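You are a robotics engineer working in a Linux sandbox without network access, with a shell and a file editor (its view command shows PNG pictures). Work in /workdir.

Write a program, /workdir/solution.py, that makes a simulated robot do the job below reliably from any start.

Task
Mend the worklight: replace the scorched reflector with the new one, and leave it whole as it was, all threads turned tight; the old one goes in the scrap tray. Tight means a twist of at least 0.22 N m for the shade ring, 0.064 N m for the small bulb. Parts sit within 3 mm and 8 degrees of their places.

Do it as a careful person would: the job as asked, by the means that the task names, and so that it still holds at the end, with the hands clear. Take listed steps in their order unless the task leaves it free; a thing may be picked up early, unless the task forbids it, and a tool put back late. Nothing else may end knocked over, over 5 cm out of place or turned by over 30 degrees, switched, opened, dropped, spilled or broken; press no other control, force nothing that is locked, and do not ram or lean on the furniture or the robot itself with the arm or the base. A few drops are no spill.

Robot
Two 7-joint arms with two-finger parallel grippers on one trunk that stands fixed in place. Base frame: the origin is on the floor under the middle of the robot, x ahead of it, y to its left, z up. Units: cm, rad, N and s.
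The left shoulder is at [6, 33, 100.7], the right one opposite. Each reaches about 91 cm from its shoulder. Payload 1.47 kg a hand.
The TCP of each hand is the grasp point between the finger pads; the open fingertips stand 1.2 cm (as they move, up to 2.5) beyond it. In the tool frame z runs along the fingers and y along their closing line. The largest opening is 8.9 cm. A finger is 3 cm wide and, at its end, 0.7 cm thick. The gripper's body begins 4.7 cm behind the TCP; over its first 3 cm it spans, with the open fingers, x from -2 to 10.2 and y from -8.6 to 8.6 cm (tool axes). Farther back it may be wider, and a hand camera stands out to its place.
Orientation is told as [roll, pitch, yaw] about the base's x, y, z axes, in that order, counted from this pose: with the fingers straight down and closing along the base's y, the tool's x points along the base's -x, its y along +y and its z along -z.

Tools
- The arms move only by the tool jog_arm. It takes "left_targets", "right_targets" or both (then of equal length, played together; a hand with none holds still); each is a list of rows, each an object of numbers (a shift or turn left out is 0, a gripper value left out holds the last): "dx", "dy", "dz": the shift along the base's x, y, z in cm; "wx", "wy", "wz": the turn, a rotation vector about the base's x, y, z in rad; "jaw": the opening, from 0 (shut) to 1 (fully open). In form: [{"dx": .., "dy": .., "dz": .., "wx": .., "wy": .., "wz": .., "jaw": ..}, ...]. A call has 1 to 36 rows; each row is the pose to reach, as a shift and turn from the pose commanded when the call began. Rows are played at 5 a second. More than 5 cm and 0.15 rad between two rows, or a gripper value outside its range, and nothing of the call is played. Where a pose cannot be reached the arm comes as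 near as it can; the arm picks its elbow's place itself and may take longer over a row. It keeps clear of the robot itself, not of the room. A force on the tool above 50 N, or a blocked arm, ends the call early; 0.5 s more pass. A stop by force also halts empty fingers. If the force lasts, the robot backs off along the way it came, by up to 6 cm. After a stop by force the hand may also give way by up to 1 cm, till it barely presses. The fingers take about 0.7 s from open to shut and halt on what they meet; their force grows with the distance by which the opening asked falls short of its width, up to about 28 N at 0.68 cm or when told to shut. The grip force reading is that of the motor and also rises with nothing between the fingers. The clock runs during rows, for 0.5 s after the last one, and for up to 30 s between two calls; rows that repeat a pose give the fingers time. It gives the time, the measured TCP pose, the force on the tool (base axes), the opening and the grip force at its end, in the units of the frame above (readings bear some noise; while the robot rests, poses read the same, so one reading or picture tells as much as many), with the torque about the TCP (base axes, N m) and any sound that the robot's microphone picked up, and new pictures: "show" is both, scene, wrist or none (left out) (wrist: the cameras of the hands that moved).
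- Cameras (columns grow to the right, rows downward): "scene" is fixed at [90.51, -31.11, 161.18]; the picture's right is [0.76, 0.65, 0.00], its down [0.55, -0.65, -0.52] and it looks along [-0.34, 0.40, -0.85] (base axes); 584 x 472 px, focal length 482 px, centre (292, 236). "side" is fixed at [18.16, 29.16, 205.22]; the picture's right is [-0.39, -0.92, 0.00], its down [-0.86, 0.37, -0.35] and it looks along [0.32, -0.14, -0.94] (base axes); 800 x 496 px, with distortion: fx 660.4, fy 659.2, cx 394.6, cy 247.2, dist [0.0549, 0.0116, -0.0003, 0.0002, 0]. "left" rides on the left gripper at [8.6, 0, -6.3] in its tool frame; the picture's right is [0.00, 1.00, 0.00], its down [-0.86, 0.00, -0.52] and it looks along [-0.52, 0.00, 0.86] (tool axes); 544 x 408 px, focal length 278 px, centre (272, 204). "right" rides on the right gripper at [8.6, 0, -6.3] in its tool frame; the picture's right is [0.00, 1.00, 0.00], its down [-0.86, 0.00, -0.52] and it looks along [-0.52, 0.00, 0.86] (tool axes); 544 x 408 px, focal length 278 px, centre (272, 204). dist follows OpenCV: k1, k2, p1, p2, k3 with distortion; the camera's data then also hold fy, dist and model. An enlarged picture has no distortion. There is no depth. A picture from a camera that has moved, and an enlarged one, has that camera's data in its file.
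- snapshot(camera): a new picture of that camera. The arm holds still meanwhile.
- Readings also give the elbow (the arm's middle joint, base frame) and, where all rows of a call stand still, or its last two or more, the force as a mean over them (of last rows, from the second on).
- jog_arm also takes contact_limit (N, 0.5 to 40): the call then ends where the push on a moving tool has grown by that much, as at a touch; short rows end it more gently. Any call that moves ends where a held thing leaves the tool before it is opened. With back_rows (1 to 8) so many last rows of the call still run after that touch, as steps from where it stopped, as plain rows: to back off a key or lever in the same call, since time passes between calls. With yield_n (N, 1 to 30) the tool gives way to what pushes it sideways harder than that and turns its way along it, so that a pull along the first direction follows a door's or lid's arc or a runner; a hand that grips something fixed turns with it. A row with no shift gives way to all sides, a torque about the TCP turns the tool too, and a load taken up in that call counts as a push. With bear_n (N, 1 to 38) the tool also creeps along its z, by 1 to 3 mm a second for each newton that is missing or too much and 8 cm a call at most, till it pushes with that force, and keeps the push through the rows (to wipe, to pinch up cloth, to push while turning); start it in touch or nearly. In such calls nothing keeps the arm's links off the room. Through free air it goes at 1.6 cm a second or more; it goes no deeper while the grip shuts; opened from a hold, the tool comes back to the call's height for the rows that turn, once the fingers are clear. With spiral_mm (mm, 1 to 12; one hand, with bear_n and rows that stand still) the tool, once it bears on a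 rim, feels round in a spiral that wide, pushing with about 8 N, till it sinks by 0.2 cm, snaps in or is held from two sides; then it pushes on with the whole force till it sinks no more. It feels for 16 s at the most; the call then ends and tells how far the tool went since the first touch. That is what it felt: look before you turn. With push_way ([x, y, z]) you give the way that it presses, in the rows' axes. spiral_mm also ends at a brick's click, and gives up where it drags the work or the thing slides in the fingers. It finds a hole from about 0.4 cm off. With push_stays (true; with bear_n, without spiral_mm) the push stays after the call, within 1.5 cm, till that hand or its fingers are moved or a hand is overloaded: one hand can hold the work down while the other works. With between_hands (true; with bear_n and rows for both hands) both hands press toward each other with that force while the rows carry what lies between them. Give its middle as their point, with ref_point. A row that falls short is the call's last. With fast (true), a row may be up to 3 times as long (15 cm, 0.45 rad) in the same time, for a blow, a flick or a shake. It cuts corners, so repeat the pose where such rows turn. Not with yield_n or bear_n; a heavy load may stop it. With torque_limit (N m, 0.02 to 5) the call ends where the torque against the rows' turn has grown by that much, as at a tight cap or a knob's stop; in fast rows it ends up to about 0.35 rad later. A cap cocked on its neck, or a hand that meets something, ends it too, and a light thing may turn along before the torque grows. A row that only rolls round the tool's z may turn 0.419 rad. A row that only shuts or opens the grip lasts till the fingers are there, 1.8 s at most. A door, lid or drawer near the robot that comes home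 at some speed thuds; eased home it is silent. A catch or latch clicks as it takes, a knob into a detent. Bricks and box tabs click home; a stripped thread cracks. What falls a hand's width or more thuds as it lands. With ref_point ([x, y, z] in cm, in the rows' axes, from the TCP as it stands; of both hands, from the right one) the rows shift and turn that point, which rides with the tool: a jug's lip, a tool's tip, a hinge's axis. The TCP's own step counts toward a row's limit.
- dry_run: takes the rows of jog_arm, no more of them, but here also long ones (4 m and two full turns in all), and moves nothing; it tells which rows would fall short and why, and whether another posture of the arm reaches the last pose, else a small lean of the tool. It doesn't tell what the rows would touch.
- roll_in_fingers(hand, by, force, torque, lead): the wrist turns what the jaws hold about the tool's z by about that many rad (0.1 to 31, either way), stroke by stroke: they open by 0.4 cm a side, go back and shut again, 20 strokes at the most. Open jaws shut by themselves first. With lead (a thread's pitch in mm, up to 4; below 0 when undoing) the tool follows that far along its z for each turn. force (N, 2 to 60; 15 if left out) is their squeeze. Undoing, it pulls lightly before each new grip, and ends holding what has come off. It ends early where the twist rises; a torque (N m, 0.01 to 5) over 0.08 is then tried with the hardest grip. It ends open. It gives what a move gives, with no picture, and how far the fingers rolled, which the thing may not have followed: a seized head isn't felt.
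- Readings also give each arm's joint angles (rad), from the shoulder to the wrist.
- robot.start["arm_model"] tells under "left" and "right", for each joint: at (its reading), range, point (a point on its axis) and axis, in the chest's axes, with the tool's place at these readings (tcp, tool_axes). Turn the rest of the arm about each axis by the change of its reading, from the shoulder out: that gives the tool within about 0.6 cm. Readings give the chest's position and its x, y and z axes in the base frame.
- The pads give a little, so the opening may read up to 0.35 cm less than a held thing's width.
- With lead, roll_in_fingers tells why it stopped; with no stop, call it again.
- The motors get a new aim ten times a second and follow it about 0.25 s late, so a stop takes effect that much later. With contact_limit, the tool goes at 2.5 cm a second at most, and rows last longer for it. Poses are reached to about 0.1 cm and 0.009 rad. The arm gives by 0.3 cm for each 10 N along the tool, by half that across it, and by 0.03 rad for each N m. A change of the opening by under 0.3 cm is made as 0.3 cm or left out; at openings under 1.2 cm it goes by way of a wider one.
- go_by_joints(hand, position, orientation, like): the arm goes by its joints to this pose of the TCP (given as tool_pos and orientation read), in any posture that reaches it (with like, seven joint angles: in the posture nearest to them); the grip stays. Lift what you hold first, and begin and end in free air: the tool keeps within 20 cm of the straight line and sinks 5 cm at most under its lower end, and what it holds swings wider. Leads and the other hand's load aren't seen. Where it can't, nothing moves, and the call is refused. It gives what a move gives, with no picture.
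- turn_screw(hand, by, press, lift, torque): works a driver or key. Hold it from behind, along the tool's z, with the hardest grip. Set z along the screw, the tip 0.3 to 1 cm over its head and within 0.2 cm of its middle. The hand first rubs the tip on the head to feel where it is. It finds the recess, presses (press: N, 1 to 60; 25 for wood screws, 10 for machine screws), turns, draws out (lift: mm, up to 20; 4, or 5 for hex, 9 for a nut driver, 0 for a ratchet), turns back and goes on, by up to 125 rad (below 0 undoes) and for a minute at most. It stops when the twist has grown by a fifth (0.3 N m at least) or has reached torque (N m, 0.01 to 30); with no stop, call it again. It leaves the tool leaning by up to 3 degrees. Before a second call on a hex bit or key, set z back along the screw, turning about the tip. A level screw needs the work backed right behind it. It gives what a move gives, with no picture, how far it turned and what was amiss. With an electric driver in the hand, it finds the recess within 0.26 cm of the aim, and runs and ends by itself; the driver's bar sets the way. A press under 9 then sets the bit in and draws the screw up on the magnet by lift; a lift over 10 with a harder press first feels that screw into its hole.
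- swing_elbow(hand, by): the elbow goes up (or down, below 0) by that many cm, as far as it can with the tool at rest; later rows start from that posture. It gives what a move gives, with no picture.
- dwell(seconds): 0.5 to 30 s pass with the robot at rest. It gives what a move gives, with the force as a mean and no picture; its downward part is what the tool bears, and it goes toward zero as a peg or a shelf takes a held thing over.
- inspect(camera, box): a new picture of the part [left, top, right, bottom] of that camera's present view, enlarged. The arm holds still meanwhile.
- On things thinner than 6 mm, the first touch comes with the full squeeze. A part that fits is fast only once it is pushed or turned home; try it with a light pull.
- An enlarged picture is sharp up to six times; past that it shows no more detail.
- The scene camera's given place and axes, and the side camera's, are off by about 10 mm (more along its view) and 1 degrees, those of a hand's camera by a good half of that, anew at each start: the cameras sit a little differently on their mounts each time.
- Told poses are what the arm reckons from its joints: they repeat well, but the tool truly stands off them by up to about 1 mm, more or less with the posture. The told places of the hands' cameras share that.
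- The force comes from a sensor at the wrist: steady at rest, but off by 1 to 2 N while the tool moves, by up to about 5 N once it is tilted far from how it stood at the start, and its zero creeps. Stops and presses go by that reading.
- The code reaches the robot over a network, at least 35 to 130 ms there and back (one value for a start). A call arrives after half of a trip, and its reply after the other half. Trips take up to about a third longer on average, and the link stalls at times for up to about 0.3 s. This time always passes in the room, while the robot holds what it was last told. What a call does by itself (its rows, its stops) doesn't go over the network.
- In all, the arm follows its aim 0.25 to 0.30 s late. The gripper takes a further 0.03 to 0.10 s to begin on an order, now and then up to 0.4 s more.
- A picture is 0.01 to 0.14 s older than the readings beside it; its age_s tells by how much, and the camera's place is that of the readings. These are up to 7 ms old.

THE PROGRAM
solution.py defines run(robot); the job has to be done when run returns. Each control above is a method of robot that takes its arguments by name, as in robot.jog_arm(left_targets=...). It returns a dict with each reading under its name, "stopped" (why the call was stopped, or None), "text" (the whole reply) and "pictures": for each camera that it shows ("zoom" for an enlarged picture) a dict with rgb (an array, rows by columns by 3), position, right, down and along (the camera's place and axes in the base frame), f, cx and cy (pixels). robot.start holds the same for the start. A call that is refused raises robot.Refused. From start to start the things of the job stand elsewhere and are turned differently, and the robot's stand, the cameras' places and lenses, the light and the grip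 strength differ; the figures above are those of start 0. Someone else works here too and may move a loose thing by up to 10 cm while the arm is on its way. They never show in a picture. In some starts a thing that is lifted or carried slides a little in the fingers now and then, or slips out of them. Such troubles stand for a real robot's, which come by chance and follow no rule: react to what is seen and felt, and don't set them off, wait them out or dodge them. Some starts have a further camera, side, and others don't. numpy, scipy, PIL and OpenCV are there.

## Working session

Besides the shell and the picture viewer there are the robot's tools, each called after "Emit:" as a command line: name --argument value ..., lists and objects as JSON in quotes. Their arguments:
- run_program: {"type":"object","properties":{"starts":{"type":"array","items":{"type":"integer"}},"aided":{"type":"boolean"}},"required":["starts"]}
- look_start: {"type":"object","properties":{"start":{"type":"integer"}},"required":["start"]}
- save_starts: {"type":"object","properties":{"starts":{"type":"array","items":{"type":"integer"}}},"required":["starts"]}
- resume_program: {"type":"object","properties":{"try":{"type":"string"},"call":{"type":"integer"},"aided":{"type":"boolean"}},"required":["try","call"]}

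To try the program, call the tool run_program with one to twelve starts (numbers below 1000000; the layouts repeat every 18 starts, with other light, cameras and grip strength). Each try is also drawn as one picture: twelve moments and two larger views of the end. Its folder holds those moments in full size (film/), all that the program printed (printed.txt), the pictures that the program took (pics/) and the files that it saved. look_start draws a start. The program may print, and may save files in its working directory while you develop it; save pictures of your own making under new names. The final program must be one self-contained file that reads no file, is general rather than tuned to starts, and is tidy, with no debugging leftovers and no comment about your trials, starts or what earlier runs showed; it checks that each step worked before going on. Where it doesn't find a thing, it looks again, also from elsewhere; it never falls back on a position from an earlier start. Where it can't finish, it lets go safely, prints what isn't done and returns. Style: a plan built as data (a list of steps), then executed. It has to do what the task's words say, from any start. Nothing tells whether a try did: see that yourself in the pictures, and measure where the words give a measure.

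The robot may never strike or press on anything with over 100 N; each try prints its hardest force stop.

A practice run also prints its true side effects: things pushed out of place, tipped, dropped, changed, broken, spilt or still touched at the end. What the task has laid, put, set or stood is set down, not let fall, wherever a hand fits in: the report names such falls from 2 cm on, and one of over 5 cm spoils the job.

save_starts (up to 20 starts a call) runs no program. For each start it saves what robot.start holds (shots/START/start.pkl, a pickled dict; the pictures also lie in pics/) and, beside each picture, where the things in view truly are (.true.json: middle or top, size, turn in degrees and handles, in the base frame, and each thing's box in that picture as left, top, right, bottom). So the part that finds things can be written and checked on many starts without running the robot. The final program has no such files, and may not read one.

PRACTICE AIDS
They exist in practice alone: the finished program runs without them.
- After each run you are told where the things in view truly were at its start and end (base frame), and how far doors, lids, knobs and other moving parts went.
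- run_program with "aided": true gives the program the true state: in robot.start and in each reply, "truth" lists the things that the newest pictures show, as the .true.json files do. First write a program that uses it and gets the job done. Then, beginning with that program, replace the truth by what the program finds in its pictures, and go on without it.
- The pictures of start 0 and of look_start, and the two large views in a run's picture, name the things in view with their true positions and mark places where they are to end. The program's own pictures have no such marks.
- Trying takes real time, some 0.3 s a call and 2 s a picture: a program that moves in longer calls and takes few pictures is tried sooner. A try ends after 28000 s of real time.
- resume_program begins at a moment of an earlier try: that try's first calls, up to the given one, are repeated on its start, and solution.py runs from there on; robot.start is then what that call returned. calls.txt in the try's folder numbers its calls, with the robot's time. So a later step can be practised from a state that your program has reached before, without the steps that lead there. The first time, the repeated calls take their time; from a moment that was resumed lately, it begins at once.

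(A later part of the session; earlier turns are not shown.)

```bash
cd /workdir; cat src/d_fit.py src/e_parts.py
```

```text
# ---------------------------------------------------------------- round things and their edges

@dataclass
class Shape:
    """A round part: its section as polygons of (radius, height), and the circles that show as edges.

    A circle is (radius, height, contrast): 1 if it is lighter inside, -1 if darker, else 0. The flank
    is the profile of a smooth side, whose silhouette shows as well. A picture shows the part where its
    edges agree with the outline by at least the likeness.
    """
    pieces: list
    circles: list
    likeness: float
    flank: list = None

    CELL = 0.05

    @cached_property
    def section(self):
        return [corner for piece in self.pieces for corner in piece]

    @cached_property
    def radius(self):
        return max(r for r, _ in self.section)

    @cached_property
    def height(self):
        return max(z for _, z in self.section)

    @cached_property
    def solid(self):
        cells = np.zeros((int(self.height / self.CELL) + 4, int(self.radius / self.CELL) + 4), np.uint8)
        for piece in self.pieces:
            cv2.fillPoly(cells, [np.rint(np.array(piece) / self.CELL).astype(np.int32) + (0, 1)], 1)
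        return cells


@dataclass(eq=False)
class Thing:
    name: str
    shape: Shape
    foot: np.ndarray = field(default_factory=lambda: np.zeros(3))
    axis: np.ndarray = field(default_factory=UP.copy)

    def at(self, height):
        return self.foot + height * self.axis

    @property
    def frame(self):
        return turn(turn_between(UP, self.axis))

    def hull(self, lowest=0.0):
        """Points round the thing, from the given height up."""
        spokes = np.array([heading(angle) for angle in np.arange(0, 2 * np.pi, 0.4)]) @ self.frame.T
        return np.concatenate([self.at(z) + r * spokes for r, z in self.shape.section if z >= lowest])

    def hides(self, points, eye):
        """Which of the points are hidden from the eye by this thing."""
        if not len(points):
            return np.zeros(0, bool)
        rays = points[:, None] + np.arange(0.3, 14, 0.08)[:, None] * unit(eye - points)[:, None]
        local = (rays - self.foot) @ self.frame
        cells = np.stack([np.hypot(local[..., 0], local[..., 1]), local[..., 2] + Shape.CELL], -1) / Shape.CELL
        return sample(self.shape.solid, np.rint(cells)).any(1)

    def silhouette(self, eye):
        """Points where the flank turns away from the eye, and its normals there."""
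        corners = np.array(self.shape.flank)
        lengths = np.concatenate([[0], np.cumsum(np.linalg.norm(np.diff(corners, axis=0), axis=1))])
        curve, steps = interpolate.PchipInterpolator(lengths, corners), np.arange(0, lengths[-1], 0.004)
        (r, z), (dr, dz) = curve(steps).T, unit(curve(steps, 1)).T
        sight = (eye - self.foot) @ self.frame
        cos = (r + dr / np.maximum(dz, 1e-3) * (sight[2] - z)) / max(np.hypot(*sight[:2]), 1e-3)
        angle = np.arccos(np.clip(cos, -1, 1))
        travelled = np.cumsum(np.hypot(0.004, r * np.gradient(angle)))
        keep = (np.abs(cos) < 1) & (np.diff(travelled // 0.25, prepend=-1) > 0)
        r, z, dr, dz = (np.tile(values[keep], 2)[:, None] for values in (r, z, dr, dz))
        angle = bearing(sight) + np.concatenate([angle[keep], -angle[keep]])
        outward = np.stack([np.cos(angle), np.sin(angle)], -1) @ self.frame[:, :2].T
        return self.foot + r * outward + z * self.axis, dz * outward - dr * self.axis

    def outline(self, view, blockers=()):
        """The edges that the view should show of this thing: points, normals in the picture, contrasts."""
        pieces = []
        for r, z, contrast in self.shape.circles:
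            angles = np.linspace(0, 2 * np.pi, int(30 + 12 * r), endpoint=False)
            points = self.at(z) + r * np.stack([np.cos(angles), np.sin(angles)], -1) @ self.frame[:, :2].T
            pixels = view.project(points)
            normals = unit(np.roll(pixels, 1, 0) - np.roll(pixels, -1, 0))[:, ::-1] * (1, -1)
            normals *= np.sign(np.sum(normals * (pixels - pixels.mean(0))))
            pieces.append((points, normals, np.full(len(points), contrast)))
        if self.shape.flank:
            points, normals = self.silhouette(view.eye)
            pieces.append((points, unit(normals @ view.axes[:2].T), np.zeros(len(points))))
        points, normals, contrasts = map(np.concatenate, zip(*pieces))
        keep = np.ones(len(points), bool)
        for other in (self, *blockers):
            keep &= ~other.hides(points, view.eye)
        return points[keep], normals[keep], contrasts[keep]


def search(view, things, shifts, blur, blockers=()):
    """How well the outline of the things agrees with the picture's edges, for each shift of them."""
    outlines = [thing.outline(view, [other for other in (*things, *blockers) if other is not thing]) for thing in things]
    points, normals, contrasts = map(np.concatenate, zip(*outlines))
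    lines = view.lines(max(round(4 * blur * view.scale(things[0].at(things[0].shape.height / 2))), 3) / 4)
    nx, ny = normals.T
    share = 0.5 * np.abs(contrasts)
    wanted = np.stack([(nx * nx - ny * ny) * (1 - share), 2 * nx * ny * (1 - share),
                       -nx * contrasts * share, -ny * contrasts * share], -1)
    scores = []
    for some in np.array_split(shifts, len(shifts) // 2000 + 1):
        moved = points + some[:, None]
        seen = view.shows(moved)
        agreement = (sample(lines, view.project(moved)) * wanted).sum(-1) * seen
        scores.append(agreement.sum(1) / np.maximum(seen.sum(1), 0.7 * len(points)))
    return np.concatenate(scores)


def level_shifts(span, step):
    steps = np.arange(-span, span + step / 2, step)
    return np.array([(x, y, 0.0) for x in steps for y in steps if np.hypot(x, y) <= span + step / 2])


class Match:
    """The edges of a picture that lie nearest to a thing's outline."""

    def __init__(self, view, thing, reach, blockers):
        self.view, self.thing, self.scale = view, thing, view.scale(thing.at(thing.shape.height))
        points, normals, contrasts = thing.outline(view, blockers)
        seen = view.shows(points)
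        points, self.normals, contrasts = points[seen], normals[seen], contrasts[seen, None]
        self.local = (points - thing.foot) @ thing.frame
        self.pixels, self.strength = view.project(points), np.zeros(len(points))
        if len(points):
            self.find_edges(max(reach * self.scale, 2.0), contrasts)

    def find_edges(self, reach, contrasts):
        grain = np.sqrt(self.view.focal / 278)
        offsets = np.arange(-np.ceil(2 * reach) - 2, np.ceil(2 * reach) + 3) / 2
        across = self.pixels[:, None] + offsets[:, None] * self.normals[:, None]
        along = self.normals[:, None, ::-1] * (grain, -grain)
        profiles = np.mean([sample(self.view.tones, across + k * along) for k in (-1.5, 0, 1.5)], 0)
        slopes = (profiles[:, :-2] - profiles[:, 2:]) * grain
        steep = np.where(contrasts == 0, np.sqrt((slopes ** 2).mean(-1)), np.maximum(contrasts * slopes.mean(-1), 0))
        before, here, after = steep[:, :-2], steep[:, 1:-1], steep[:, 2:]
        strength = here ** 2 / (here ** 2 + 0.04 ** 2) * ((here > before) & (here >= after))
        best = (strength * np.exp(-(offsets[2:-2] / reach) ** 2)).argmax(1)
        before, here, after, self.strength = (a[np.arange(len(a)), best] for a in (before, here, after, strength))
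        fine = np.clip((after - before) / np.maximum(2 * here - before - after, 1e-6) / 4, -0.25, 0.25)
        self.pixels = self.pixels + (offsets[2:-2][best] + fine)[:, None] * self.normals

    def misses(self):
        """How far the outline lies from those edges, in pixels."""
        points = self.thing.foot + self.local @ self.thing.frame.T
        return ((self.view.project(points) - self.pixels) * self.normals).sum(-1)


def fit_edges(sightings, apply, spreads, reaches):
    """Adjust some values until outlines and edges agree; gives the share of each outline that was found.

    A sighting is (view, thing, blockers); apply(values) moves things or cameras; spreads tell how far
    each value is likely to be from zero.
    """
    spreads = np.array(spreads, float)
    values = np.zeros(len(spreads))

    def misses(at):
        apply(at * spreads)
        return np.concatenate([match.misses() for match in matches])

    for reach in reaches:
        matches = [Match(view, thing, reach, blockers) for view, thing, blockers in sightings]
        strength = np.concatenate([match.strength for match in matches])
        noise = np.concatenate([np.full(len(match.strength), 0.5 + 0.03 * match.scale) for match in matches])
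        width = np.concatenate([np.full(len(match.strength), max(reach * match.scale, 1.5)) for match in matches])
        here = misses(values)
        slopes = np.stack([(misses(values + 1e-3 * e) - here) / 1e-3 for e in np.eye(len(values))], -1)
        step = np.zeros(len(values))
        for tightness in (1.0, 0.7, 0.5, 0.35, 0.35):
            weights = strength / noise ** 2 / (1 + ((here + slopes @ step) / (tightness * width)) ** 2) ** 2 / 4
            step = -np.linalg.solve(slopes.T @ (weights[:, None] * slopes) + np.eye(len(values)),
                                    slopes.T @ (weights * here) + values)
        values += step
        apply(values * spreads)
    return [float(np.sum(m.strength * (np.abs(m.misses()) < 0.6 + 0.04 * m.scale)) / max(len(m.strength), 30))
            for m in matches]


def shifter(things, axes):
    """For fit_edges: moves the things together along these directions."""
    homes = [thing.foot.copy() for thing in things]

    def apply(values):
        for thing, home in zip(things, homes):
            thing.foot = home + values @ np.array(axes, float)
    return apply


def sightings_of(views, things, blockers=()):
    return [(view, thing, [other for other in (*things, *blockers) if other is not thing])
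            for view in views for thing in things]


def tilter(thing, frame, pivot):
    """For fit_edges: shifts a thing along the three axes of a frame, and tilts it about the first two."""
    foot, axis = thing.foot.copy(), thing.axis.copy()

    def apply(values):
        tilt = turn(frame[:, :2] @ values[3:])
        thing.foot, thing.axis = pivot + tilt @ (foot - pivot) + frame @ values[:3], tilt @ axis
    return apply


def locate(views, things, span, blockers=()):
    """Shift things that stand together to where the pictures show them; tells whether they were found."""
    shifts = level_shifts(span, 0.2)
    scores = search(views[0], things, shifts, 0.13, blockers)
    if scores.max() < min(thing.shape.likeness for thing in things):
        return False
    shifter(things, np.eye(3))(shifts[scores.argmax()])
    refine(views, things, blockers)
    return True


def refine(views, things, blockers=()):
    fit_edges(sightings_of(views, things, blockers), shifter(things, np.eye(3)[:2]), [0.3, 0.3], [0.3, 0.2, 0.12])


def fit_held(views, thing, reaches):
    """Fit the place and the tilt of a thing between the fingers; gives the share of its outline that was found."""
    rot = views[0].tool_rot
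    move = tilter(thing, rot, views[0].tool_pos + rot[:, 2])
    return min(fit_edges(sightings_of(views, [thing]), move, [0.3, 0.15, 0.3, 0.05, 0.06], reaches))


def find_held(view, thing):
    """Find a thing that may have slid or tipped between the fingers; tells whether it is there."""
    rot = view.tool_rot
    move = tilter(thing, rot, view.tool_pos + rot[:, 2])
    slides = np.array([(x, y, z) for x in np.arange(-1.6, 1.7, 0.2) for y in (-0.2, 0, 0.2)
                       for z in np.arange(-0.9, 3.1, 0.3)])
    guesses = []
    for sway in (-0.12, 0, 0.12):
        for tip in np.arange(-0.4, 0.41, 0.1):
            move(np.array([0, 0, 0, sway, tip]))
            scores = search(view, [thing], slides @ rot.T, 0.15)
            guesses.append((scores.max(), [*slides[scores.argmax()], sway, tip]))
    fits = []
    for handicap, guess in [(0.0, np.zeros(5))] + [(0.05, guess) for _, guess in sorted(guesses)[-5:]]:
        move(np.array(guess))
        fits.append((fit_held([view], thing, [0.35, 0.25, 0.2, 0.12]) - handicap, thing.foot, thing.axis))
    support, thing.foot, thing.axis = max(fits, key=lambda fit: fit[0])
    return support > 0.42


# ---------------------------------------------------------------- the worklight

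def box(inner, outer, low, high):
    return [(inner, low), (outer, low), (outer, high), (inner, high)]


STAND = Shape([box(0, 6, 0, 1.2), box(0, 0.6, 1.2, 7), box(0, 2.4, 7, 8.4), box(1.45, 1.95, 8.4, 10.55)],
              [(2.0, 10.45, 1), (1.45, 10.52, -1)], likeness=0.42)
REFLECTOR = Shape([[(2.06, 0), (3.3, 0), (6.85, 1.5), (6.85, 3), (6.75, 3), (6.75, 1.55), (3.3, 0.15), (2.06, 0.15)]],
                  [(6.84, 3, 1), (2.06, 0.18, 0)], likeness=0.45)
RING = Shape([box(2.02, 2.87, 0, 1.1), box(2.02, 2.4, 1.1, 1.9)],
             [(2.94, 0.04, -1), (2.83, 1.1, 0), (2.43, 1.81, 0), (2.33, 1.92, 0), (2.02, 1.92, 0), (2.01, 0.12, 1)],
             likeness=0.47)
BULB_FLANK = [(1.32, 0.5), (1.32, 1.2), (1.34, 2.0), (1.5, 2.69), (1.81, 3.49), (2.09, 4.31), (2.23, 5.1), (2.14, 6.0),
              (1.65, 6.85), (0.88, 7.32), (0, 7.4)]
BULB = Shape([[(0, 0), *((max(r - 0.12, 0), z - 0.05) for r, z in BULB_FLANK)]],
             [(1.32, 0.5, 1), (1.34, 2.27, 1)], likeness=0.42, flank=BULB_FLANK)
GUARD = Shape([box(2.55, 2.66, 0, 1.15), box(2.55, 2.66, 3.6, 4.85), box(0, 0.9, 6.95, 7.25)],
              [(0.92, 7.29, 1), (2.71, 4.85, 1), (2.55, 4.85, -1), (2.68, 3.57, 0), (2.71, 1.19, 1), (2.55, 1.19, -1),
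               (2.66, -0.1, 0)], likeness=0.3)
TRAY_SIZE = np.array([19.0, 20.0, 3.5])
TRAY_FLOOR = 0.4


@dataclass
class Hold:
    """How a part lies in a hand: its foot and its axis, in the hand's own axes."""
    arm: Arm
    foot: np.ndarray
    axis: np.ndarray

    def pose(self, foot, yaw, axis=UP):
        """The pose of the hand that has the part at this place, turned by yaw about its own axis."""
        rot = turn(turn_between(UP, axis)) @ tool_rotation(yaw) @ turn(turn_between(self.axis, -UP))
        return foot - rot @ self.foot, rot


@dataclass
class Thread:
    """Pitch in mm; the squeeze for running it; the twists that are snug and tight; the push for tightening."""
    pitch: float
    squeeze: float
    snug: float
    tight: float
    push: float


@dataclass(eq=False)
class Part(Thing):
    """Seat and entry are heights of its foot above the table: when home, and when just put on.

    It is held across its width, with the TCP at the grip height above its foot and aside from its axis.
    """
    seat: float = 0.0
    entry: float = 0.0
    grip: float = 0.0
    aside: float = 0.0
    width: float = 0.0
    opening: float = 0.0
    thread: Thread = None
    place: str = "lamp"
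    hold: Hold = None
    yaw: float = None

    def hold_for(self, arm, lean=0.0, side=1):
        """The hold that a hand gets which leans about its closing line."""
        tip, rot = fingertip(self.width), turn([0, lean, 0])
        dip = tip * np.cos(lean) + 1.5 * abs(np.sin(lean)) - tip
        return Hold(arm, rot.T @ [0, side * self.aside, self.grip + dip], rot.T @ -UP)

    def follow_hand(self):
        arm = self.hold.arm
        self.foot, self.axis = arm.pos + arm.rot @ self.hold.foot, arm.rot @ self.hold.axis

    def note_hold(self, arm):
        self.hold = Hold(arm, (self.foot - arm.pos) @ arm.rot, self.axis @ arm.rot)
```

```bash
cd /workdir; cat src/f_bench.py src/g_scene.py src/i_plan.py
```

```text
# ---------------------------------------------------------------- the bench

CELL = 0.5
GRID = np.stack(np.meshgrid(np.arange(25, 100, CELL), np.arange(-75, 75, CELL), indexing="ij"), -1)


def grid_at(z):
    return np.dstack([GRID, np.full(GRID.shape[:2], z)])


def cells_of(points):
    index = np.rint((points[..., :2] - GRID[0, 0]) / CELL).astype(int)
    return tuple(np.moveaxis(np.clip(index, 0, np.array(GRID.shape[:2]) - 1), -1, 0))


def distances_from(point):
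    return np.linalg.norm(GRID - point[:2], axis=-1)


def plan_view(view, z):
    """The picture as it falls on a level plane: its colours there, and where it shows any."""
    points = grid_at(z)
    return sample(cv2.GaussianBlur(view.rgb, (0, 0), 1.0), view.project(points)) + 4, view.shows(points)


def is_green(colours):
    return (colours[..., 1] - colours[..., 0]) > 0.04 * colours.sum(-1)


def is_red(colours):
    return colours @ (1, -2, 1) > 0.2 * colours.sum(-1)


def is_table(colours):
    return (colours[..., 0] > 1.12 * colours[..., 1]) & ~is_red(colours)


def table_height(views):
    """The height at which neighbouring views of one hand agree best."""
    def detail(view, z):
        colours, seen = plan_view(view, z)
        tones = np.log(colours.mean(-1))
        return np.tanh(20 * (cv2.GaussianBlur(tones, (0, 0), 1) - cv2.GaussianBlur(tones, (0, 0), 3))), seen

    def agreement(z):
        total = 0.0
        for pair in zip(views[::2], views[1::2]):
            (a, seen_a), (b, seen_b) = (detail(view, z) for view in pair)
            a, b = a[seen_a & seen_b], b[seen_a & seen_b]
            total += a @ b / np.sqrt((a @ a) * (b @ b) + 1e-6)
        return total

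    return float(max(np.arange(60, 88, 1.0), key=agreement))


def find_green_base(views, table, shade):
    """Where the lamp's green base stands, roughly, or None. A shade of the given radius hides part of it."""
    plans = [plan_view(view, table + 1.2) for view in views]
    green = np.any([is_green(colours) & seen for colours, seen in plans], 0)
    if not green.any():
        return None
    places = grid_at(table)[ndimage.distance_transform_edt(~green) * CELL < STAND.radius]
    cells = places[:, None] + level_shifts(STAND.radius - 0.5, 0.75)
    scores = np.zeros(len(places))
    for view, (colours, seen) in zip(views, plans):
        growth = (view.eye[2] - table - 1.2) / (view.eye[2] - table - 10.5)
        middles = view.eye + growth * (places - view.eye)
        in_sight = np.linalg.norm((cells - middles[:, None])[..., :2], axis=-1) > growth * shade
        scores += ((np.where(is_green(colours), 1.0, -0.7) * seen)[cells_of(cells)] * in_sight).mean(1)
    return places[scores.argmax()] if scores.max() > 0.1 else None


@dataclass
class Tray:
    foot: np.ndarray
    yaw: float

    def corners(self, height=0.0):
        signs = np.array([(1, 1, 0), (-1, 1, 0), (-1, -1, 0), (1, -1, 0)])
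        return self.foot + height * UP + (signs * TRAY_SIZE / 2) @ turn(self.yaw * UP).T

    def covers(self, margin):
        local = (grid_at(0) - self.foot) @ turn(self.yaw * UP)
        return (np.abs(local[..., :2]) < TRAY_SIZE[:2] / 2 + margin).all(-1)


def find_tray(views, table, blockers=()):
    """The red tray, or None."""
    votes = np.zeros(GRID.shape[:2], np.float32)
    for view in views:
        colours, seen = plan_view(view, table + 2.5)
        seen &= ~shadow(view, blockers, table + 2.5)
        steepness = (view.eye[2] - table) / np.linalg.norm(grid_at(table) - view.eye, axis=-1)
        votes += np.where(is_red(colours), 1.0, -1.0) * seen * steepness ** 6
    votes = np.tanh(4 * votes)
    best = (-np.inf, None)
    offsets = np.dstack([*np.mgrid[-36:37, -36:37] * CELL, np.zeros((73, 73))])
    for yaw in np.arange(-np.pi / 4, np.pi / 4, 0.06):
        beyond = (np.abs(offsets @ turn(yaw * UP))[..., :2] - TRAY_SIZE[:2] / 2).max(-1)
        pattern = np.select([beyond < -2.5, beyond < 0.3, beyond < 2.5], [0.3, 1.0, -1.0])
        scores = cv2.filter2D(votes, -1, pattern / np.abs(pattern).sum(), borderType=cv2.BORDER_CONSTANT)
        if scores.max() > best[0]:
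            best = (scores.max(), Tray(at_height(GRID.reshape(-1, 2)[scores.argmax()], table), yaw))
    return best[1] if best[0] > 0.45 else None


def shadow(view, things, z, margin=0.5):
    """The cells of a level plane that these things hide from the view."""
    hidden = np.zeros(GRID.shape[:2], bool)
    for thing in things:
        for r, height in thing.shape.section:
            point = thing.at(height)
            growth = (view.eye[2] - z) / max(view.eye[2] - point[2], 1.0)
            hidden |= distances_from(view.eye + growth * (point - view.eye)) < growth * r + margin
    return hidden


class Bench:
    """The table top: its height, where it is bare, and where other people's things are."""

    def __init__(self, views, height, things, tray):
        self.height = height
        nearest = np.full(GRID.shape[:2], np.inf)
        self.bare = np.zeros(GRID.shape[:2], bool)
        self.tone = np.zeros(GRID.shape[:2])
        for view in views:
            colours, seen = plan_view(view, height)
            distance = np.where(seen & ~shadow(view, things, height), distances_from(view.eye), np.inf)
            better = distance < nearest
            self.bare[better], nearest[better] = is_table(colours)[better], distance[better]
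            self.tone[better] = colours.mean(-1)[better]
        self.bare |= tray.covers(2.5)
        for thing in things:
            self.bare |= distances_from(thing.foot) < thing.shape.radius + 1.5
        self.bare |= ~ndimage.binary_opening(~self.bare, np.ones((2, 2)))
        solid = ndimage.binary_erosion(self.bare, np.ones((5, 1)))
        front = int(np.median(solid.argmax(0)[solid.any(0)]))
        self.bare[:front] = False
        self.clutter = ~self.bare
        self.clutter[:front + 8] = False
        for thing in things:
            self.clutter &= distances_from(thing.foot) > thing.shape.radius + np.where(nearest < np.inf, 2.5, 7)

    def resting_places(self, things, tray):
        """Bare places where a small part can stand, and how patchy or dark the table is there."""
        vacant = (self.tops(things, tray, 0.0) <= self.height) & ~tray.covers(0.0)
        room = np.minimum(ndimage.distance_transform_edt(self.bare) * CELL - 2.0,
                          ndimage.distance_transform_edt(vacant) * CELL - 1.0)
        tones = ndimage.gaussian_filter(np.log(self.tone + 10), 1.0)
        patchy = ndimage.maximum_filter(ndimage.morphological_gradient(tones, 3), 15)
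        flaws = 25 * patchy + 0.3 * np.maximum(60 - self.tone, 0) + 3 * np.maximum(6.5 - room, 0)
        flaws += 1.5 * np.maximum(11 - ndimage.distance_transform_edt(self.bare) * CELL, 0)
        good = room > 3.5
        good[1::2] = good[:, 1::2] = False
        return grid_at(self.height)[good], flaws[good]

    def tops(self, things, tray, margin):
        """How high the things stand above each cell, with a margin round them."""
        near_clutter = ndimage.distance_transform_edt(~self.clutter) * CELL < margin
        tray_walls = tray.covers(margin + 0.7) & ~tray.covers(-1.3)
        tops = self.height + np.maximum(25.0 * near_clutter, TRAY_SIZE[2] * tray_walls)
        for thing in things:
            for r, z in thing.shape.section:
                point = thing.at(z)
                top = point[2] + r * np.hypot(*thing.axis[:2])
                tops = np.maximum(tops, top * (distances_from(point) < r + margin))
        return tops


def hand_underside(opening):
    """Points on the lower side of the hand, in its own axes."""
    half = opening / 2
    slabs = [(fingertip(opening), 1.5, -1.5, half + 0.9), (0.0, 1.5, -1.5, half + 1.8), (-2.0, 1.5, -1.5, half + 3.5),
             (-4.4, 2.5, -2.0, 8.6), (-4.4, 10.2, 2.5, 4.6), (-7.7, 5.0, -5.0, 5.0)]
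    return np.array([(x, y, z) for z, front, back, wide in slabs
                     for x in np.linspace(back, front, 5) for y in np.linspace(-wide, wide, 9)])


def hand_fits(tops, table, pos, rot, opening):
    points = pos + hand_underside(opening) @ rot.T
    below = tops[cells_of(points)]
    return bool(np.all((below <= table) | (points[:, 2] > below + 0.8)))


# ---------------------------------------------------------------- what is where

class Scene:
    """The things of the job, as far as pictures and touches have shown them."""

    def __init__(self):
        lip = dict(seat=8.4, entry=8.4, grip=3.9, aside=6.65, width=0.5, opening=2.2)
        self.stand = Thing("worklight", STAND)
        self.old = Part("scorched reflector", REFLECTOR, **lip)
        self.new = Part("new reflector", REFLECTOR, **lip, place="unknown")
        self.ring = Part("shade ring", RING, seat=8.6, entry=9.45, grip=2.3, width=5.7, opening=7.0,
                         thread=Thread(pitch=2.5, squeeze=20, snug=0.13, tight=0.36, push=10))
        self.bulb = Part("small bulb", BULB, seat=8.6, entry=9.6, grip=5.4, width=4.4, opening=6.2,
                         thread=Thread(pitch=3.6, squeeze=15, snug=0.05, tight=0.15, push=5))
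        self.guard = Part("wire guard", GUARD, seat=9.75, entry=9.9, grip=4.6, width=5.35, opening=7.0)
        self.parts = [self.old, self.new, self.ring, self.bulb, self.guard]
        self.tray = self.bench = None

    @property
    def table(self):
        return float(self.stand.foot[2])

    def lamp(self):
        return [self.stand, *(part for part in self.parts if part.place == "lamp")]

    def things(self, but=()):
        """All that stands in a known place."""
        placed = [part for part in self.parts if part.place not in ("hand", "unknown")]
        return [thing for thing in (self.stand, *placed) if thing not in but]

    def group(self, thing):
        """The thing, with all that is fixed to it."""
        return self.lamp() if thing in self.lamp() else [thing]

    def blockers(self, things):
        """What may hide these things from a camera."""
        others = [part for part in self.parts if part.place == "hand"] + self.things()
        return [other for other in others if other not in things and level_gap(other.foot, things[0].foot) < 18]

    def set_lamp(self, foot):
        self.stand.foot = foot
        for part in self.lamp()[1:]:
            part.foot, part.axis = foot + part.seat * UP, UP

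    def locate(self, views, thing, span):
        group = self.group(thing)
        return locate(views, group, span, self.blockers(group))

    def fit_mount(self, arm, views, height_doubt):
        """Work out from views of the lamp where it stands, and how the camera truly sits on the hand."""
        things, home, seen = [self.old, self.guard], self.stand.foot, []
        shifts = np.concatenate([level_shifts(3.0, 0.25) + rise * UP for rise in np.arange(-3.6, 3.7, 0.6)])
        for view in views:
            self.set_lamp(home)
            scores = search(view, things, shifts, 0.18)
            shifter(things, np.eye(3))(shifts[scores.argmax()])
            fit_edges(sightings_of([view], things), shifter(things, np.eye(3)), [0.5] * 3, [0.4, 0.25, 0.15])
            seen.append(self.old.foot - self.old.seat * UP - home)
        doubts = np.array([2.0, 2.0, height_doubt, 0.8, 0.8, 0.8])
        effects = np.vstack([np.hstack([np.eye(3), -view.tool_rot]) for view in views])
        first = np.linalg.solve(effects.T @ effects + np.diag((0.2 / doubts) ** 2), effects.T @ np.concatenate(seen))
        mount = arm.mount.copy()

        def apply(values):
            self.set_lamp(home + first[:3] + values[:3])
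            arm.mount = mount + np.concatenate([first[3:] + values[3:6], values[6:]])

        apply(np.zeros(9))
        spreads = [*np.minimum(doubts, 0.5), 0.012, 0.012, 0.012]
        if np.mean(fit_edges(sightings_of(views, things, [self.bulb]), apply, spreads, [0.3, 0.2, 0.12, 0.1])) < 0.4:
            arm.mount = mount
            self.set_lamp(home)
            raise Trouble(f"the {arm.hand} camera does not make out the lamp")

    def fit_height(self, view, part):
        """How far up its thread a part on the lamp stands."""
        others = [thing for thing in self.lamp() if thing is not part]
        locate([view], others, 0.6, [part])
        part.foot = self.stand.foot + part.seat * UP
        shifts = np.arange(-0.1, 2.3, 0.1)[:, None] * UP
        part.foot = part.foot + shifts[search(view, [part], shifts, 0.1, others).argmax()]
        fit_edges(sightings_of([view], [part], others), shifter([part], np.eye(3)), [0.02, 0.02, 0.2], [0.2, 0.12])
        return part.foot[2] - self.table - part.seat

    def hunt(self, views, part, ruled_out):
        """Look for a part all over the table; tells whether it was found."""
        tile = np.array([(x, y, 0) for x in np.arange(-3, 3.1, 0.25) for y in np.arange(-3, 3.1, 0.25)])
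        taken = [thing.foot for thing in self.things()] + ruled_out
        best = (0.8 * part.shape.likeness, None)
        for view in views:
            middles = grid_at(self.table)[::12, ::12].reshape(-1, 3)
            for middle in middles[view.shows(middles) & (np.linalg.norm(middles - view.eye, axis=1) < 60)]:
                scores = search(view, [Thing(part.name, part.shape, middle)], tile, 0.16)
                foot = middle + tile[scores.argmax()]
                if scores.max() > best[0] and all(level_gap(foot, other) > 2 for other in taken):
                    best = (scores.max(), foot)
        if best[1] is not None:
            part.foot, part.axis, part.place = best[1], UP, "table"
        return best[1] is not None


# ---------------------------------------------------------------- the plan

PLAN = [
    ("find the lamp", Job.survey, ()),
    ("calibrate the cameras", Job.calibrate, ()),
    ("find the tray, the new reflector and room on the table", Job.map_bench, ()),
    ("take off the guard", Job.bring, ("guard", "table")),
    ("unscrew the bulb", Job.bring, ("bulb", "table")),
    ("unscrew the shade ring", Job.bring, ("ring", "table")),
    ("put the scorched reflector in the scrap tray", Job.bring, ("old", "tray")),
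    ("put on the new reflector", Job.bring, ("new", "lamp")),
    ("screw the shade ring tight", Job.bring, ("ring", "lamp")),
    ("screw the bulb tight", Job.bring, ("bulb", "lamp")),
    ("snap on the guard", Job.bring, ("guard", "lamp")),
    ("take the hands clear", Job.clear_hands, ()),
]
ATTEMPTS = 4


def carry_out(job, action, arguments):
    """Do one step, starting afresh after any trouble; tells whether it got done."""
    for attempt in range(ATTEMPTS):
        try:
            if attempt:
                job.recover()
            action(job, *arguments)
            return True
        except Trouble as trouble:
            print(f"Trouble: {trouble}.")
    return False


def run(robot):
    job = Job(robot)
    for number, (_, action, arguments) in enumerate(PLAN):
        if not carry_out(job, action, arguments):
            carry_out(job, Job.recover, ())
            carry_out(job, Job.clear_hands, ())
            print("Not done: " + "; ".join(words for words, _, _ in PLAN[number:]) + ".")
            return
    print("Done: the worklight is whole again, and the scorched reflector is in the tray.")
```

```bash
cd /workdir; cat src/h_job.py
```

```text
# ---------------------------------------------------------------- the work

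class Job:
    SURVEY = [(51, 13), (51, 39)], [(44, 6), (44, 32)], [(58, 16), (58, 44)]
    CAMERA_LEAN = 0.54

    def __init__(self, robot):
        link = Link(robot)
        self.arms = [Arm(link, hand) for hand in ("left", "right")]
        self.scene = Scene()
        self.overviews, self.rounds = [], 0

    # -- getting about

    def safe_height(self, part=None):
        """A height for the TCP at which the fingers, and what they hold, pass over the things of the job."""
        top = max(thing.hull()[:, 2].max() for thing in self.scene.things())
        return top + 1.3 + max(fingertip(0), np.max(part.hold.foot[2]) if part else 0)

    def rest(self, arm):
        spot = np.array([36.0, 40.0 * arm.side, 106.0])
        if np.linalg.norm(arm.pos - spot) > 3:
            arm.travel(spot, tool_rotation(arm.side * np.pi), 102.0)

    def make_room_for(self, arm):
        self.rest(next(other for other in self.arms if other is not arm))

    def yaw_for(self, hold, part, foot, rise, tops, preferred=None):
        """A turn of the hand at which it reaches this place and keeps clear of all else, or None."""
        arm = hold.arm
        yaws = [arm.yaw_at(foot, np.pi + sign * 0.2 * k) for k in range(13) for sign in (1, -1)]
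        for yaw in yaws if preferred is None else [preferred, *yaws]:
            pos, rot = hold.pose(foot, yaw)
            reached = min(arm.spare_reach(pos, rot), arm.spare_reach(pos + rise * UP, rot)) > 0.4
            if reached and hand_fits(tops, self.scene.table, pos, rot, part.opening):
                return yaw
        return None

    def tops(self, but):
        return self.scene.bench.tops(self.scene.things(but), self.scene.tray, 1.0)

    # -- finding the way round the bench

    def survey(self):
        """Look over the table from high up and find the lamp."""
        scene, spots = self.scene, self.SURVEY[self.rounds % len(self.SURVEY)]
        self.rounds += 1
        for arm in self.arms:
            arm.travel(np.array([40.0, 30.0 * arm.side, 106.0]), tool_rotation(arm.side * np.pi), 102.0, FULL_OPENING)
        self.overviews = []
        for arm in self.arms:
            for x, y in spots:
                arm.travel(np.array([x, y * arm.side, 114.0]), tool_rotation(np.pi, self.CAMERA_LEAN), 102.0)
                self.overviews.append(arm.look())
        foot = find_green_base(self.overviews, table_height(self.overviews), REFLECTOR.radius)
        if foot is None:
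            raise Trouble("the lamp is not to be seen")
        scene.set_lamp(foot)
        self.arms.sort(key=lambda arm: level_gap(arm.shoulder, foot))

    def circle_lamp(self, arm):
        """Three close views of the lamp, with the wrist rolled differently."""
        top, views = self.scene.guard.at(GUARD.height), []
        self.make_room_for(arm)
        for roll in (1.0, 3.1, 5.2):
            for lean in np.arange(0, 0.9, 0.1):
                rot = tool_rotation(arm.yaw_at(top, roll), lean, arm.outward(top))
                if arm.spare_reach(top - 5.0 * rot[:, 2], rot) > 0.4:
                    break
            arm.travel(top - 5.0 * rot[:, 2], rot, top[2] + 4.0)
            views.append(arm.look())
        return views

    def calibrate(self):
        """Find how the cameras sit on the hands, and by a touch on the guard how high the table is."""
        scene, (near, far) = self.scene, self.arms
        far_views = self.circle_lamp(far)
        scene.fit_mount(far, far_views, 2.0)
        near_views = self.circle_lamp(near)
        scene.fit_mount(near, near_views, 1.0)
        top = self.touch_top(near, margin=2.2)
        scene.set_lamp(at_height(scene.stand.foot, top - GUARD.height - scene.guard.seat))
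        scene.fit_mount(far, far_views, 0.01)
        scene.fit_mount(near, near_views, 0.01)
        near.move(near.pos + 2.5 * UP)

    def touch_top(self, arm, margin):
        """Put the shut fingers lightly on the guard's cap; gives its height."""
        top = self.scene.guard.at(GUARD.height)
        pos = top + (fingertip(0) + margin) * UP
        arm.move(pos, tool_rotation(arm.yaw_at(top, np.pi)), jaw=0, within=0.15)
        if not arm.feel(-2 * margin * UP, limit=2, step=0.12):
            arm.move(pos)
            raise Trouble("the guard's cap was not felt")
        return arm.pos[2] - fingertip(0)

    def map_bench(self):
        scene = self.scene
        scene.hunt(self.overviews, scene.new, [])
        scene.tray = find_tray(self.overviews, scene.table, scene.things())
        if scene.tray is None or scene.new.place == "unknown":
            foot = scene.stand.foot
            self.survey()
            scene.set_lamp(foot)
            raise Trouble("the tray or the new reflector is not to be seen")
        scene.bench = Bench(self.overviews, scene.table, scene.things(), scene.tray)

    def look_down_on(self, place, arm=None, roll=np.pi):
        """A view from well above a place."""
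        arm = arm or min(self.arms, key=lambda arm: level_gap(arm.shoulder, place))
        self.make_room_for(arm)
        yaw = arm.yaw_at(place, roll)
        rot = tool_rotation(yaw, self.CAMERA_LEAN, yaw + np.pi)
        pos = at_height(place, self.scene.table + 24) + 1.0 * heading(yaw)
        arm.travel(arm.drawn_in(pos, rot), rot, pos[2], jaw=FULL_OPENING)
        return arm.look()

    def find(self, part):
        """Look for a part that is not where it should be, first near there and then all about."""
        last = part.foot
        for shift in ((0, 0), (0, 14), (0, -14), (-8, 30), (-8, -30)):
            if self.scene.hunt([self.look_down_on(last + [*shift, 0])], part, []):
                return
        raise Trouble(f"the {part.name} is not to be seen")

    def find_lamp(self):
        scene = self.scene
        view = self.look_down_on(scene.stand.foot)
        if not scene.locate([view], scene.stand, 12.0):
            raise Trouble("the lamp is not to be seen")

    def find_tray(self):
        scene = self.scene
        for shift in (0, 12, -12):
            tray = find_tray([self.look_down_on(scene.tray.foot + [0, shift, 0])], scene.table, scene.things())
            if tray:
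                scene.tray = tray
                return
        raise Trouble("the tray is not to be seen")

    # -- taking

    def choose_grip(self, part, goal):
        tops = self.tops(self.scene.group(part))
        goals = {"lamp": (self.scene.stand.foot + part.entry * UP, self.tops([part, *self.scene.lamp()])),
                 "tray": (self.scene.tray.foot + TRAY_FLOOR * UP, self.tops([part]))}
        leans = (0, 0.15, 0.3, 0.45) if part.aside else (0,) if part.place == "lamp" else (0, 0.2, -0.2, 0.4, -0.4)
        for lean in leans:
            for arm in self.arms:
                for side in (1, -1):
                    hold = part.hold_for(arm, lean, side)
                    yaw = self.yaw_for(hold, part, part.foot, 4.5, tops, part.yaw if part.place == "table" else None)
                    if yaw is None:
                        continue
                    if goal not in goals or self.yaw_for(hold, part, goals[goal][0], 4.0, goals[goal][1]) is not None:
                        return hold, yaw
        raise Trouble(f"no hand gets at the {part.name}")

    def sight(self, arm, part):
        """Make sure that the part is still in its place, and set that place right."""
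        before = part.foot
        if not self.scene.locate([arm.look()], part, 3.0):
            if part.place == "lamp":
                arm.move(arm.drawn_in(at_height(arm.pos, max(arm.pos[2], self.safe_height())), arm.rot))
                self.find_lamp()
            else:
                part.place = "unknown"
            raise Trouble(f"the {part.name} is no longer where it was")
        return level_gap(before, part.foot)

    def take(self, part, goal):
        hold, yaw = self.choose_grip(part, goal)
        arm = hold.arm
        self.make_room_for(arm)
        pos, rot = hold.pose(part.foot, yaw)
        hover = part.hull()[:, 2].max() + 4.3 + 1.0 * bool(part.aside)
        arm.travel(arm.drawn_in(at_height(pos, hover), rot), rot, self.safe_height(), part.opening, within=0.15)
        if self.sight(arm, part) > 1.0:
            raise Trouble(f"the {part.name} has moved")
        pos, rot = hold.pose(part.foot, yaw)
        arm.move(at_height(pos, arm.pos[2]), rot, within=0.1)
        if arm.sweep(pos, rot, 1.0, contact_limit=4)["stopped"]:
            raise Trouble(f"the fingers met something on the way to the {part.name}")
        if self.sight(arm, part) > 0.5:
            raise Trouble(f"the {part.name} has moved")
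        arm.move(*hold.pose(part.foot, yaw), within=0.08)
        self.close_on(arm, part)
        if part.place == "lamp":
            self.release_from_lamp(arm, part)
            height = self.safe_height(part)
        else:
            self.scene.locate([arm.look()], part, 0.6)
            part.note_hold(arm)
            part.place, height = "hand", arm.pos[2] + 3.0
        arm.move(arm.drawn_in(at_height(arm.pos, max(height, arm.pos[2] + 2.0)), arm.rot), step=0.8)
        self.check_hold(part)

    def close_on(self, arm, part):
        arm.set_jaw(part.width + 0.6, part.width + 0.3, part.width, 0, 0, 0)
        if not self.grips(arm, part):
            raise Trouble(f"the fingers did not get hold of the {part.name}")

    @staticmethod
    def grips(arm, part):
        return -min(0.5, 0.6 * part.width) < arm.width - part.width < 0.4

    def centre_on(self, arm, part):
        """Set the open fingers squarely round a part on the lamp, with the wrist in the middle of its range."""
        arm.set_jaw(part.opening, part.opening)
        foot = at_height(self.scene.stand.foot, part.foot[2])
        arm.move(*part.hold_for(arm).pose(foot, arm.yaw_at(foot, np.pi)), within=0.08)

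    def release_from_lamp(self, arm, part):
        if part.thread:
            self.unscrew(arm, part)
            part.foot = arm.pos - (part.grip + 0.15) * UP
        part.note_hold(arm)
        if part is self.scene.guard:
            self.unclip(arm)
        part.place = "hand"

    def unscrew(self, arm, part):
        for _ in range(5):
            _, why = arm.roll(by=-30, force=part.thread.squeeze, lead=-0.85 * part.thread.pitch)
            if "come off" in why:
                return
            self.scene.fit_height(arm.look(), part)
            self.centre_on(arm, part)
        raise Trouble(f"the {part.name} does not come off its thread")

    @staticmethod
    def unclip(arm):
        """Draw the guard up gently, rocking it if it sticks, so that the lamp stays on the table."""
        start = arm.pos[2]
        for k in range(14):
            rock = 0.02 * (-1) ** k * (arm.force[2] < -5) * arm.rot[:, 1]
            arm.nudge(0.12 * UP * (arm.force[2] > -8), rock, hold=2)
            if arm.pos[2] > start + 0.3 and arm.force[2] > -2:
                return
        raise Trouble("the guard does not come off")

    def check_hold(self, part):
        """Look how the part lies in the fingers now."""
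        arm = part.hold.arm
        part.follow_hand()
        view = arm.look()
        if not (self.grips(arm, part) and find_held(view, part)):
            part.follow_hand()
            raise Trouble(f"the {part.name} is not in the hand as it should be")
        fit_held([view, arm.look_closer(view, part.hull())], part, [0.2, 0.12, 0.1])
        part.note_hold(arm)

    # -- putting

    def lower(self, part, foot, yaw, rise):
        """Bring the held part over a place and down until it touches; gives how far above the place that is."""
        arm = part.hold.arm
        pos, rot = part.hold.pose(foot, yaw)
        arm.travel(pos + rise * UP, rot, self.safe_height(part), within=0.15)
        self.check_hold(part)
        pos, rot = part.hold.pose(foot, yaw)
        arm.move(at_height(pos, max(arm.pos[2], pos[2] + rise - 0.5)), rot, within=0.08)
        first = foot[2] + 0.6 if foot[2] < self.scene.table + 1 else self.scene.table + STAND.height + 0.4
        if not arm.sweep(pos + (first - foot[2]) * UP, rot, 0.4, contact_limit=3)["stopped"]:
            arm.move(pos + (first - foot[2]) * UP, rot, within=0.06)
            if not arm.feel((foot[2] - first - 1.0) * UP, limit=2, step=0.1):
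                raise Trouble(f"the {part.name} touched nothing")
        if not self.grips(arm, part):
            raise Trouble(f"the {part.name} slipped out")
        part.follow_hand()
        return part.foot[2] - foot[2]

    def let_go(self, part, place):
        arm = part.hold.arm
        arm.set_jaw(part.width + 0.2, part.width + 0.6, part.opening, part.opening)
        part.place, part.hold, part.axis = place, None, UP
        self.withdraw(arm, part)
        self.sight(arm, part)

    @staticmethod
    def withdraw(arm, part):
        height = part.hull()[:, 2].max() + 4.3 + 1.0 * bool(part.aside)
        arm.move(arm.drawn_in(at_height(arm.pos, height), arm.rot), step=1.5)

    def put_on_table(self, part):
        scene, arm = self.scene, part.hold.arm
        places, flaws = scene.bench.resting_places(scene.things(), scene.tray)
        tops = scene.bench.tops(scene.things(), scene.tray, 1.2)
        for k in np.argsort(flaws + 0.5 * np.linalg.norm(places - scene.stand.foot, axis=1)):
            if level_gap(places[k], arm.shoulder) < 71.5:
                part.yaw = self.yaw_for(part.hold, part, places[k], 9.0, tops)
                if part.yaw is not None:
                    break
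        else:
            raise Trouble(f"there is no room on the table for the {part.name}")
        if abs(self.lower(part, places[k], part.yaw, 3.0)) > 0.6:
            raise Trouble(f"the {part.name} did not come down on the bare table")
        part.foot = at_height(part.foot, scene.table)
        self.let_go(part, "table")

    def put_in_tray(self, part):
        scene = self.scene
        foot = scene.tray.foot + TRAY_FLOOR * UP
        yaw = self.yaw_for(part.hold, part, foot, 4.5, scene.bench.tops(scene.things(), scene.tray, 0.0))
        if yaw is None:
            raise Trouble("the hand does not get into the tray")
        if abs(self.lower(part, foot, yaw, 4.5)) > 0.8:
            raise Trouble(f"the {part.name} did not come down on the tray's floor")
        part.foot = at_height(part.foot, foot[2])
        self.let_go(part, "tray")
        self.find_tray()
        if not scene.tray.covers(-5.0)[cells_of(part.foot)]:
            part.place = "table"
            raise Trouble(f"the {part.name} is not in the tray")

    def put_on_lamp(self, part):
        scene, arm = self.scene, part.hold.arm
        rise = self.safe_height(part) - part.hold.foot[2] - scene.table - part.entry
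        yaw = self.yaw_for(part.hold, part, scene.stand.foot + part.entry * UP, 4.0, self.tops(scene.lamp()))
        if yaw is None:
            raise Trouble("the hand does not get to the lamp")
        pos, rot = part.hold.pose(scene.stand.foot + part.entry * UP, yaw)
        aside = rot @ ([-3, 12 * np.sign(part.hold.foot[1]), 0] if part.aside else [-5, 0, 0])
        arm.travel(arm.drawn_in(pos + rise * UP + at_height(aside, 0), rot), rot, self.safe_height(part))
        self.aim_at_socket(arm, part)
        self.insert(arm, part, yaw, rise)
        part.foot, part.axis = at_height(scene.stand.foot, part.foot[2]), UP
        if part.thread:
            part.place = "lamp"
            self.screw_down(arm, part)
            self.tighten(arm, part)
        self.let_go(part, "lamp")
        if part is scene.guard:
            self.snap_home(arm)

    def aim_at_socket(self, arm, part):
        scene, view = self.scene, arm.look()
        part.follow_hand()
        if not scene.locate([view], scene.stand, 3.0) and not scene.locate([view], scene.stand, 12.0):
            raise Trouble("the lamp is not to be seen")
        core = [thing for thing in scene.lamp() if thing.shape in (STAND, RING)]
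        close = arm.look_closer(view, np.concatenate([thing.hull(7.0 * (thing is scene.stand)) for thing in core]))
        refine([close], core, scene.blockers(core))
        scene.set_lamp(scene.stand.foot)

    def insert(self, arm, part, yaw, rise):
        """Get the part over or into the socket: straight down, else by a light push, else by feeling round."""
        foot = self.scene.stand.foot + part.entry * UP
        short = self.lower(part, foot, yaw, rise)
        for search_options in ({}, dict(spiral_mm=4)):
            if 0.3 < short < 2.6:
                arm.nudge(hold=8, bear_n=5, **search_options)
                part.follow_hand()
                short = part.foot[2] - foot[2]
        if abs(short) > 0.35:
            raise Trouble(f"the {part.name} did not go onto the lamp")

    def screw_down(self, arm, part):
        thread = part.thread
        for _ in range(4):
            self.centre_on(arm, part)
            _, why = arm.roll(by=30, force=thread.squeeze, lead=thread.pitch, torque=thread.snug)
            short = self.scene.fit_height(arm.look(), part)
            if "twist" in why:
                break
        if short > 0.3:
            raise Trouble(f"the {part.name} did not run down its thread")
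        self.scene.set_lamp(self.scene.stand.foot)

    def tighten(self, arm, part):
        """Turn on in small steps until the wrist feels the twist, bearing down so that the lamp stays put."""
        thread = part.thread
        for _ in range(3):
            self.centre_on(arm, part)
            slack = arm.twist
            self.close_on(arm, part)
            arm.nudge(hold=4, bear_n=thread.push)
            for _ in range(24):
                arm.nudge(spin=-0.05 * UP, steps=2, hold=2, bear_n=thread.push)
                if arm.twist - slack > thread.tight:
                    arm.nudge(hold=5, bear_n=1)
                    return
        raise Trouble(f"the {part.name} does not get tight")

    def snap_home(self, arm):
        scene = self.scene
        for push in (24, 30, 36):
            self.touch_top(arm, margin=1.2)
            snapped = heard(arm.nudge(hold=12, bear_n=push), "snap")
            arm.nudge(hold=6, bear_n=1.5)
            proud = arm.pos[2] - fingertip(0) - scene.table - scene.guard.seat - GUARD.height
            arm.move(arm.pos + 2.5 * UP)
            if proud < (0.2 if snapped else 0.05):
                scene.set_lamp(scene.stand.foot)
                return
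        raise Trouble("the guard does not snap home")

    # -- whole steps

    def bring(self, name, goal):
        """Get a part from wherever it is now to its goal."""
        part = getattr(self.scene, name)
        if part.place == "unknown":
            self.find(part)
        if goal == "tray" and part.place != "hand":
            self.find_tray()
        if part.place != "hand":
            self.take(part, goal)
        {"table": self.put_on_table, "tray": self.put_in_tray, "lamp": self.put_on_lamp}[goal](part)

    def recover(self):
        """After trouble: see what the hands still hold, and get them clear."""
        for arm in self.arms:
            held = [part for part in self.scene.parts if part.place == "hand" and part.hold.arm is arm]
            if held and not self.grips(arm, held[0]):
                held[0].follow_hand()
                held.pop().place = "unknown"
            if not held and arm.width < FULL_OPENING - 1:
                arm.set_jaw(*[min(arm.width + 1.5, FULL_OPENING)] * 3)
            height = self.safe_height(*held)
            if arm.pos[2] < height - 0.5:
                arm.move(arm.drawn_in(at_height(arm.pos, height), arm.rot), step=1.0)

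    def clear_hands(self):
        for part in self.scene.parts:
            if part.place == "hand":
                self.put_on_table(part)
        for arm in self.arms:
            self.rest(arm)
```

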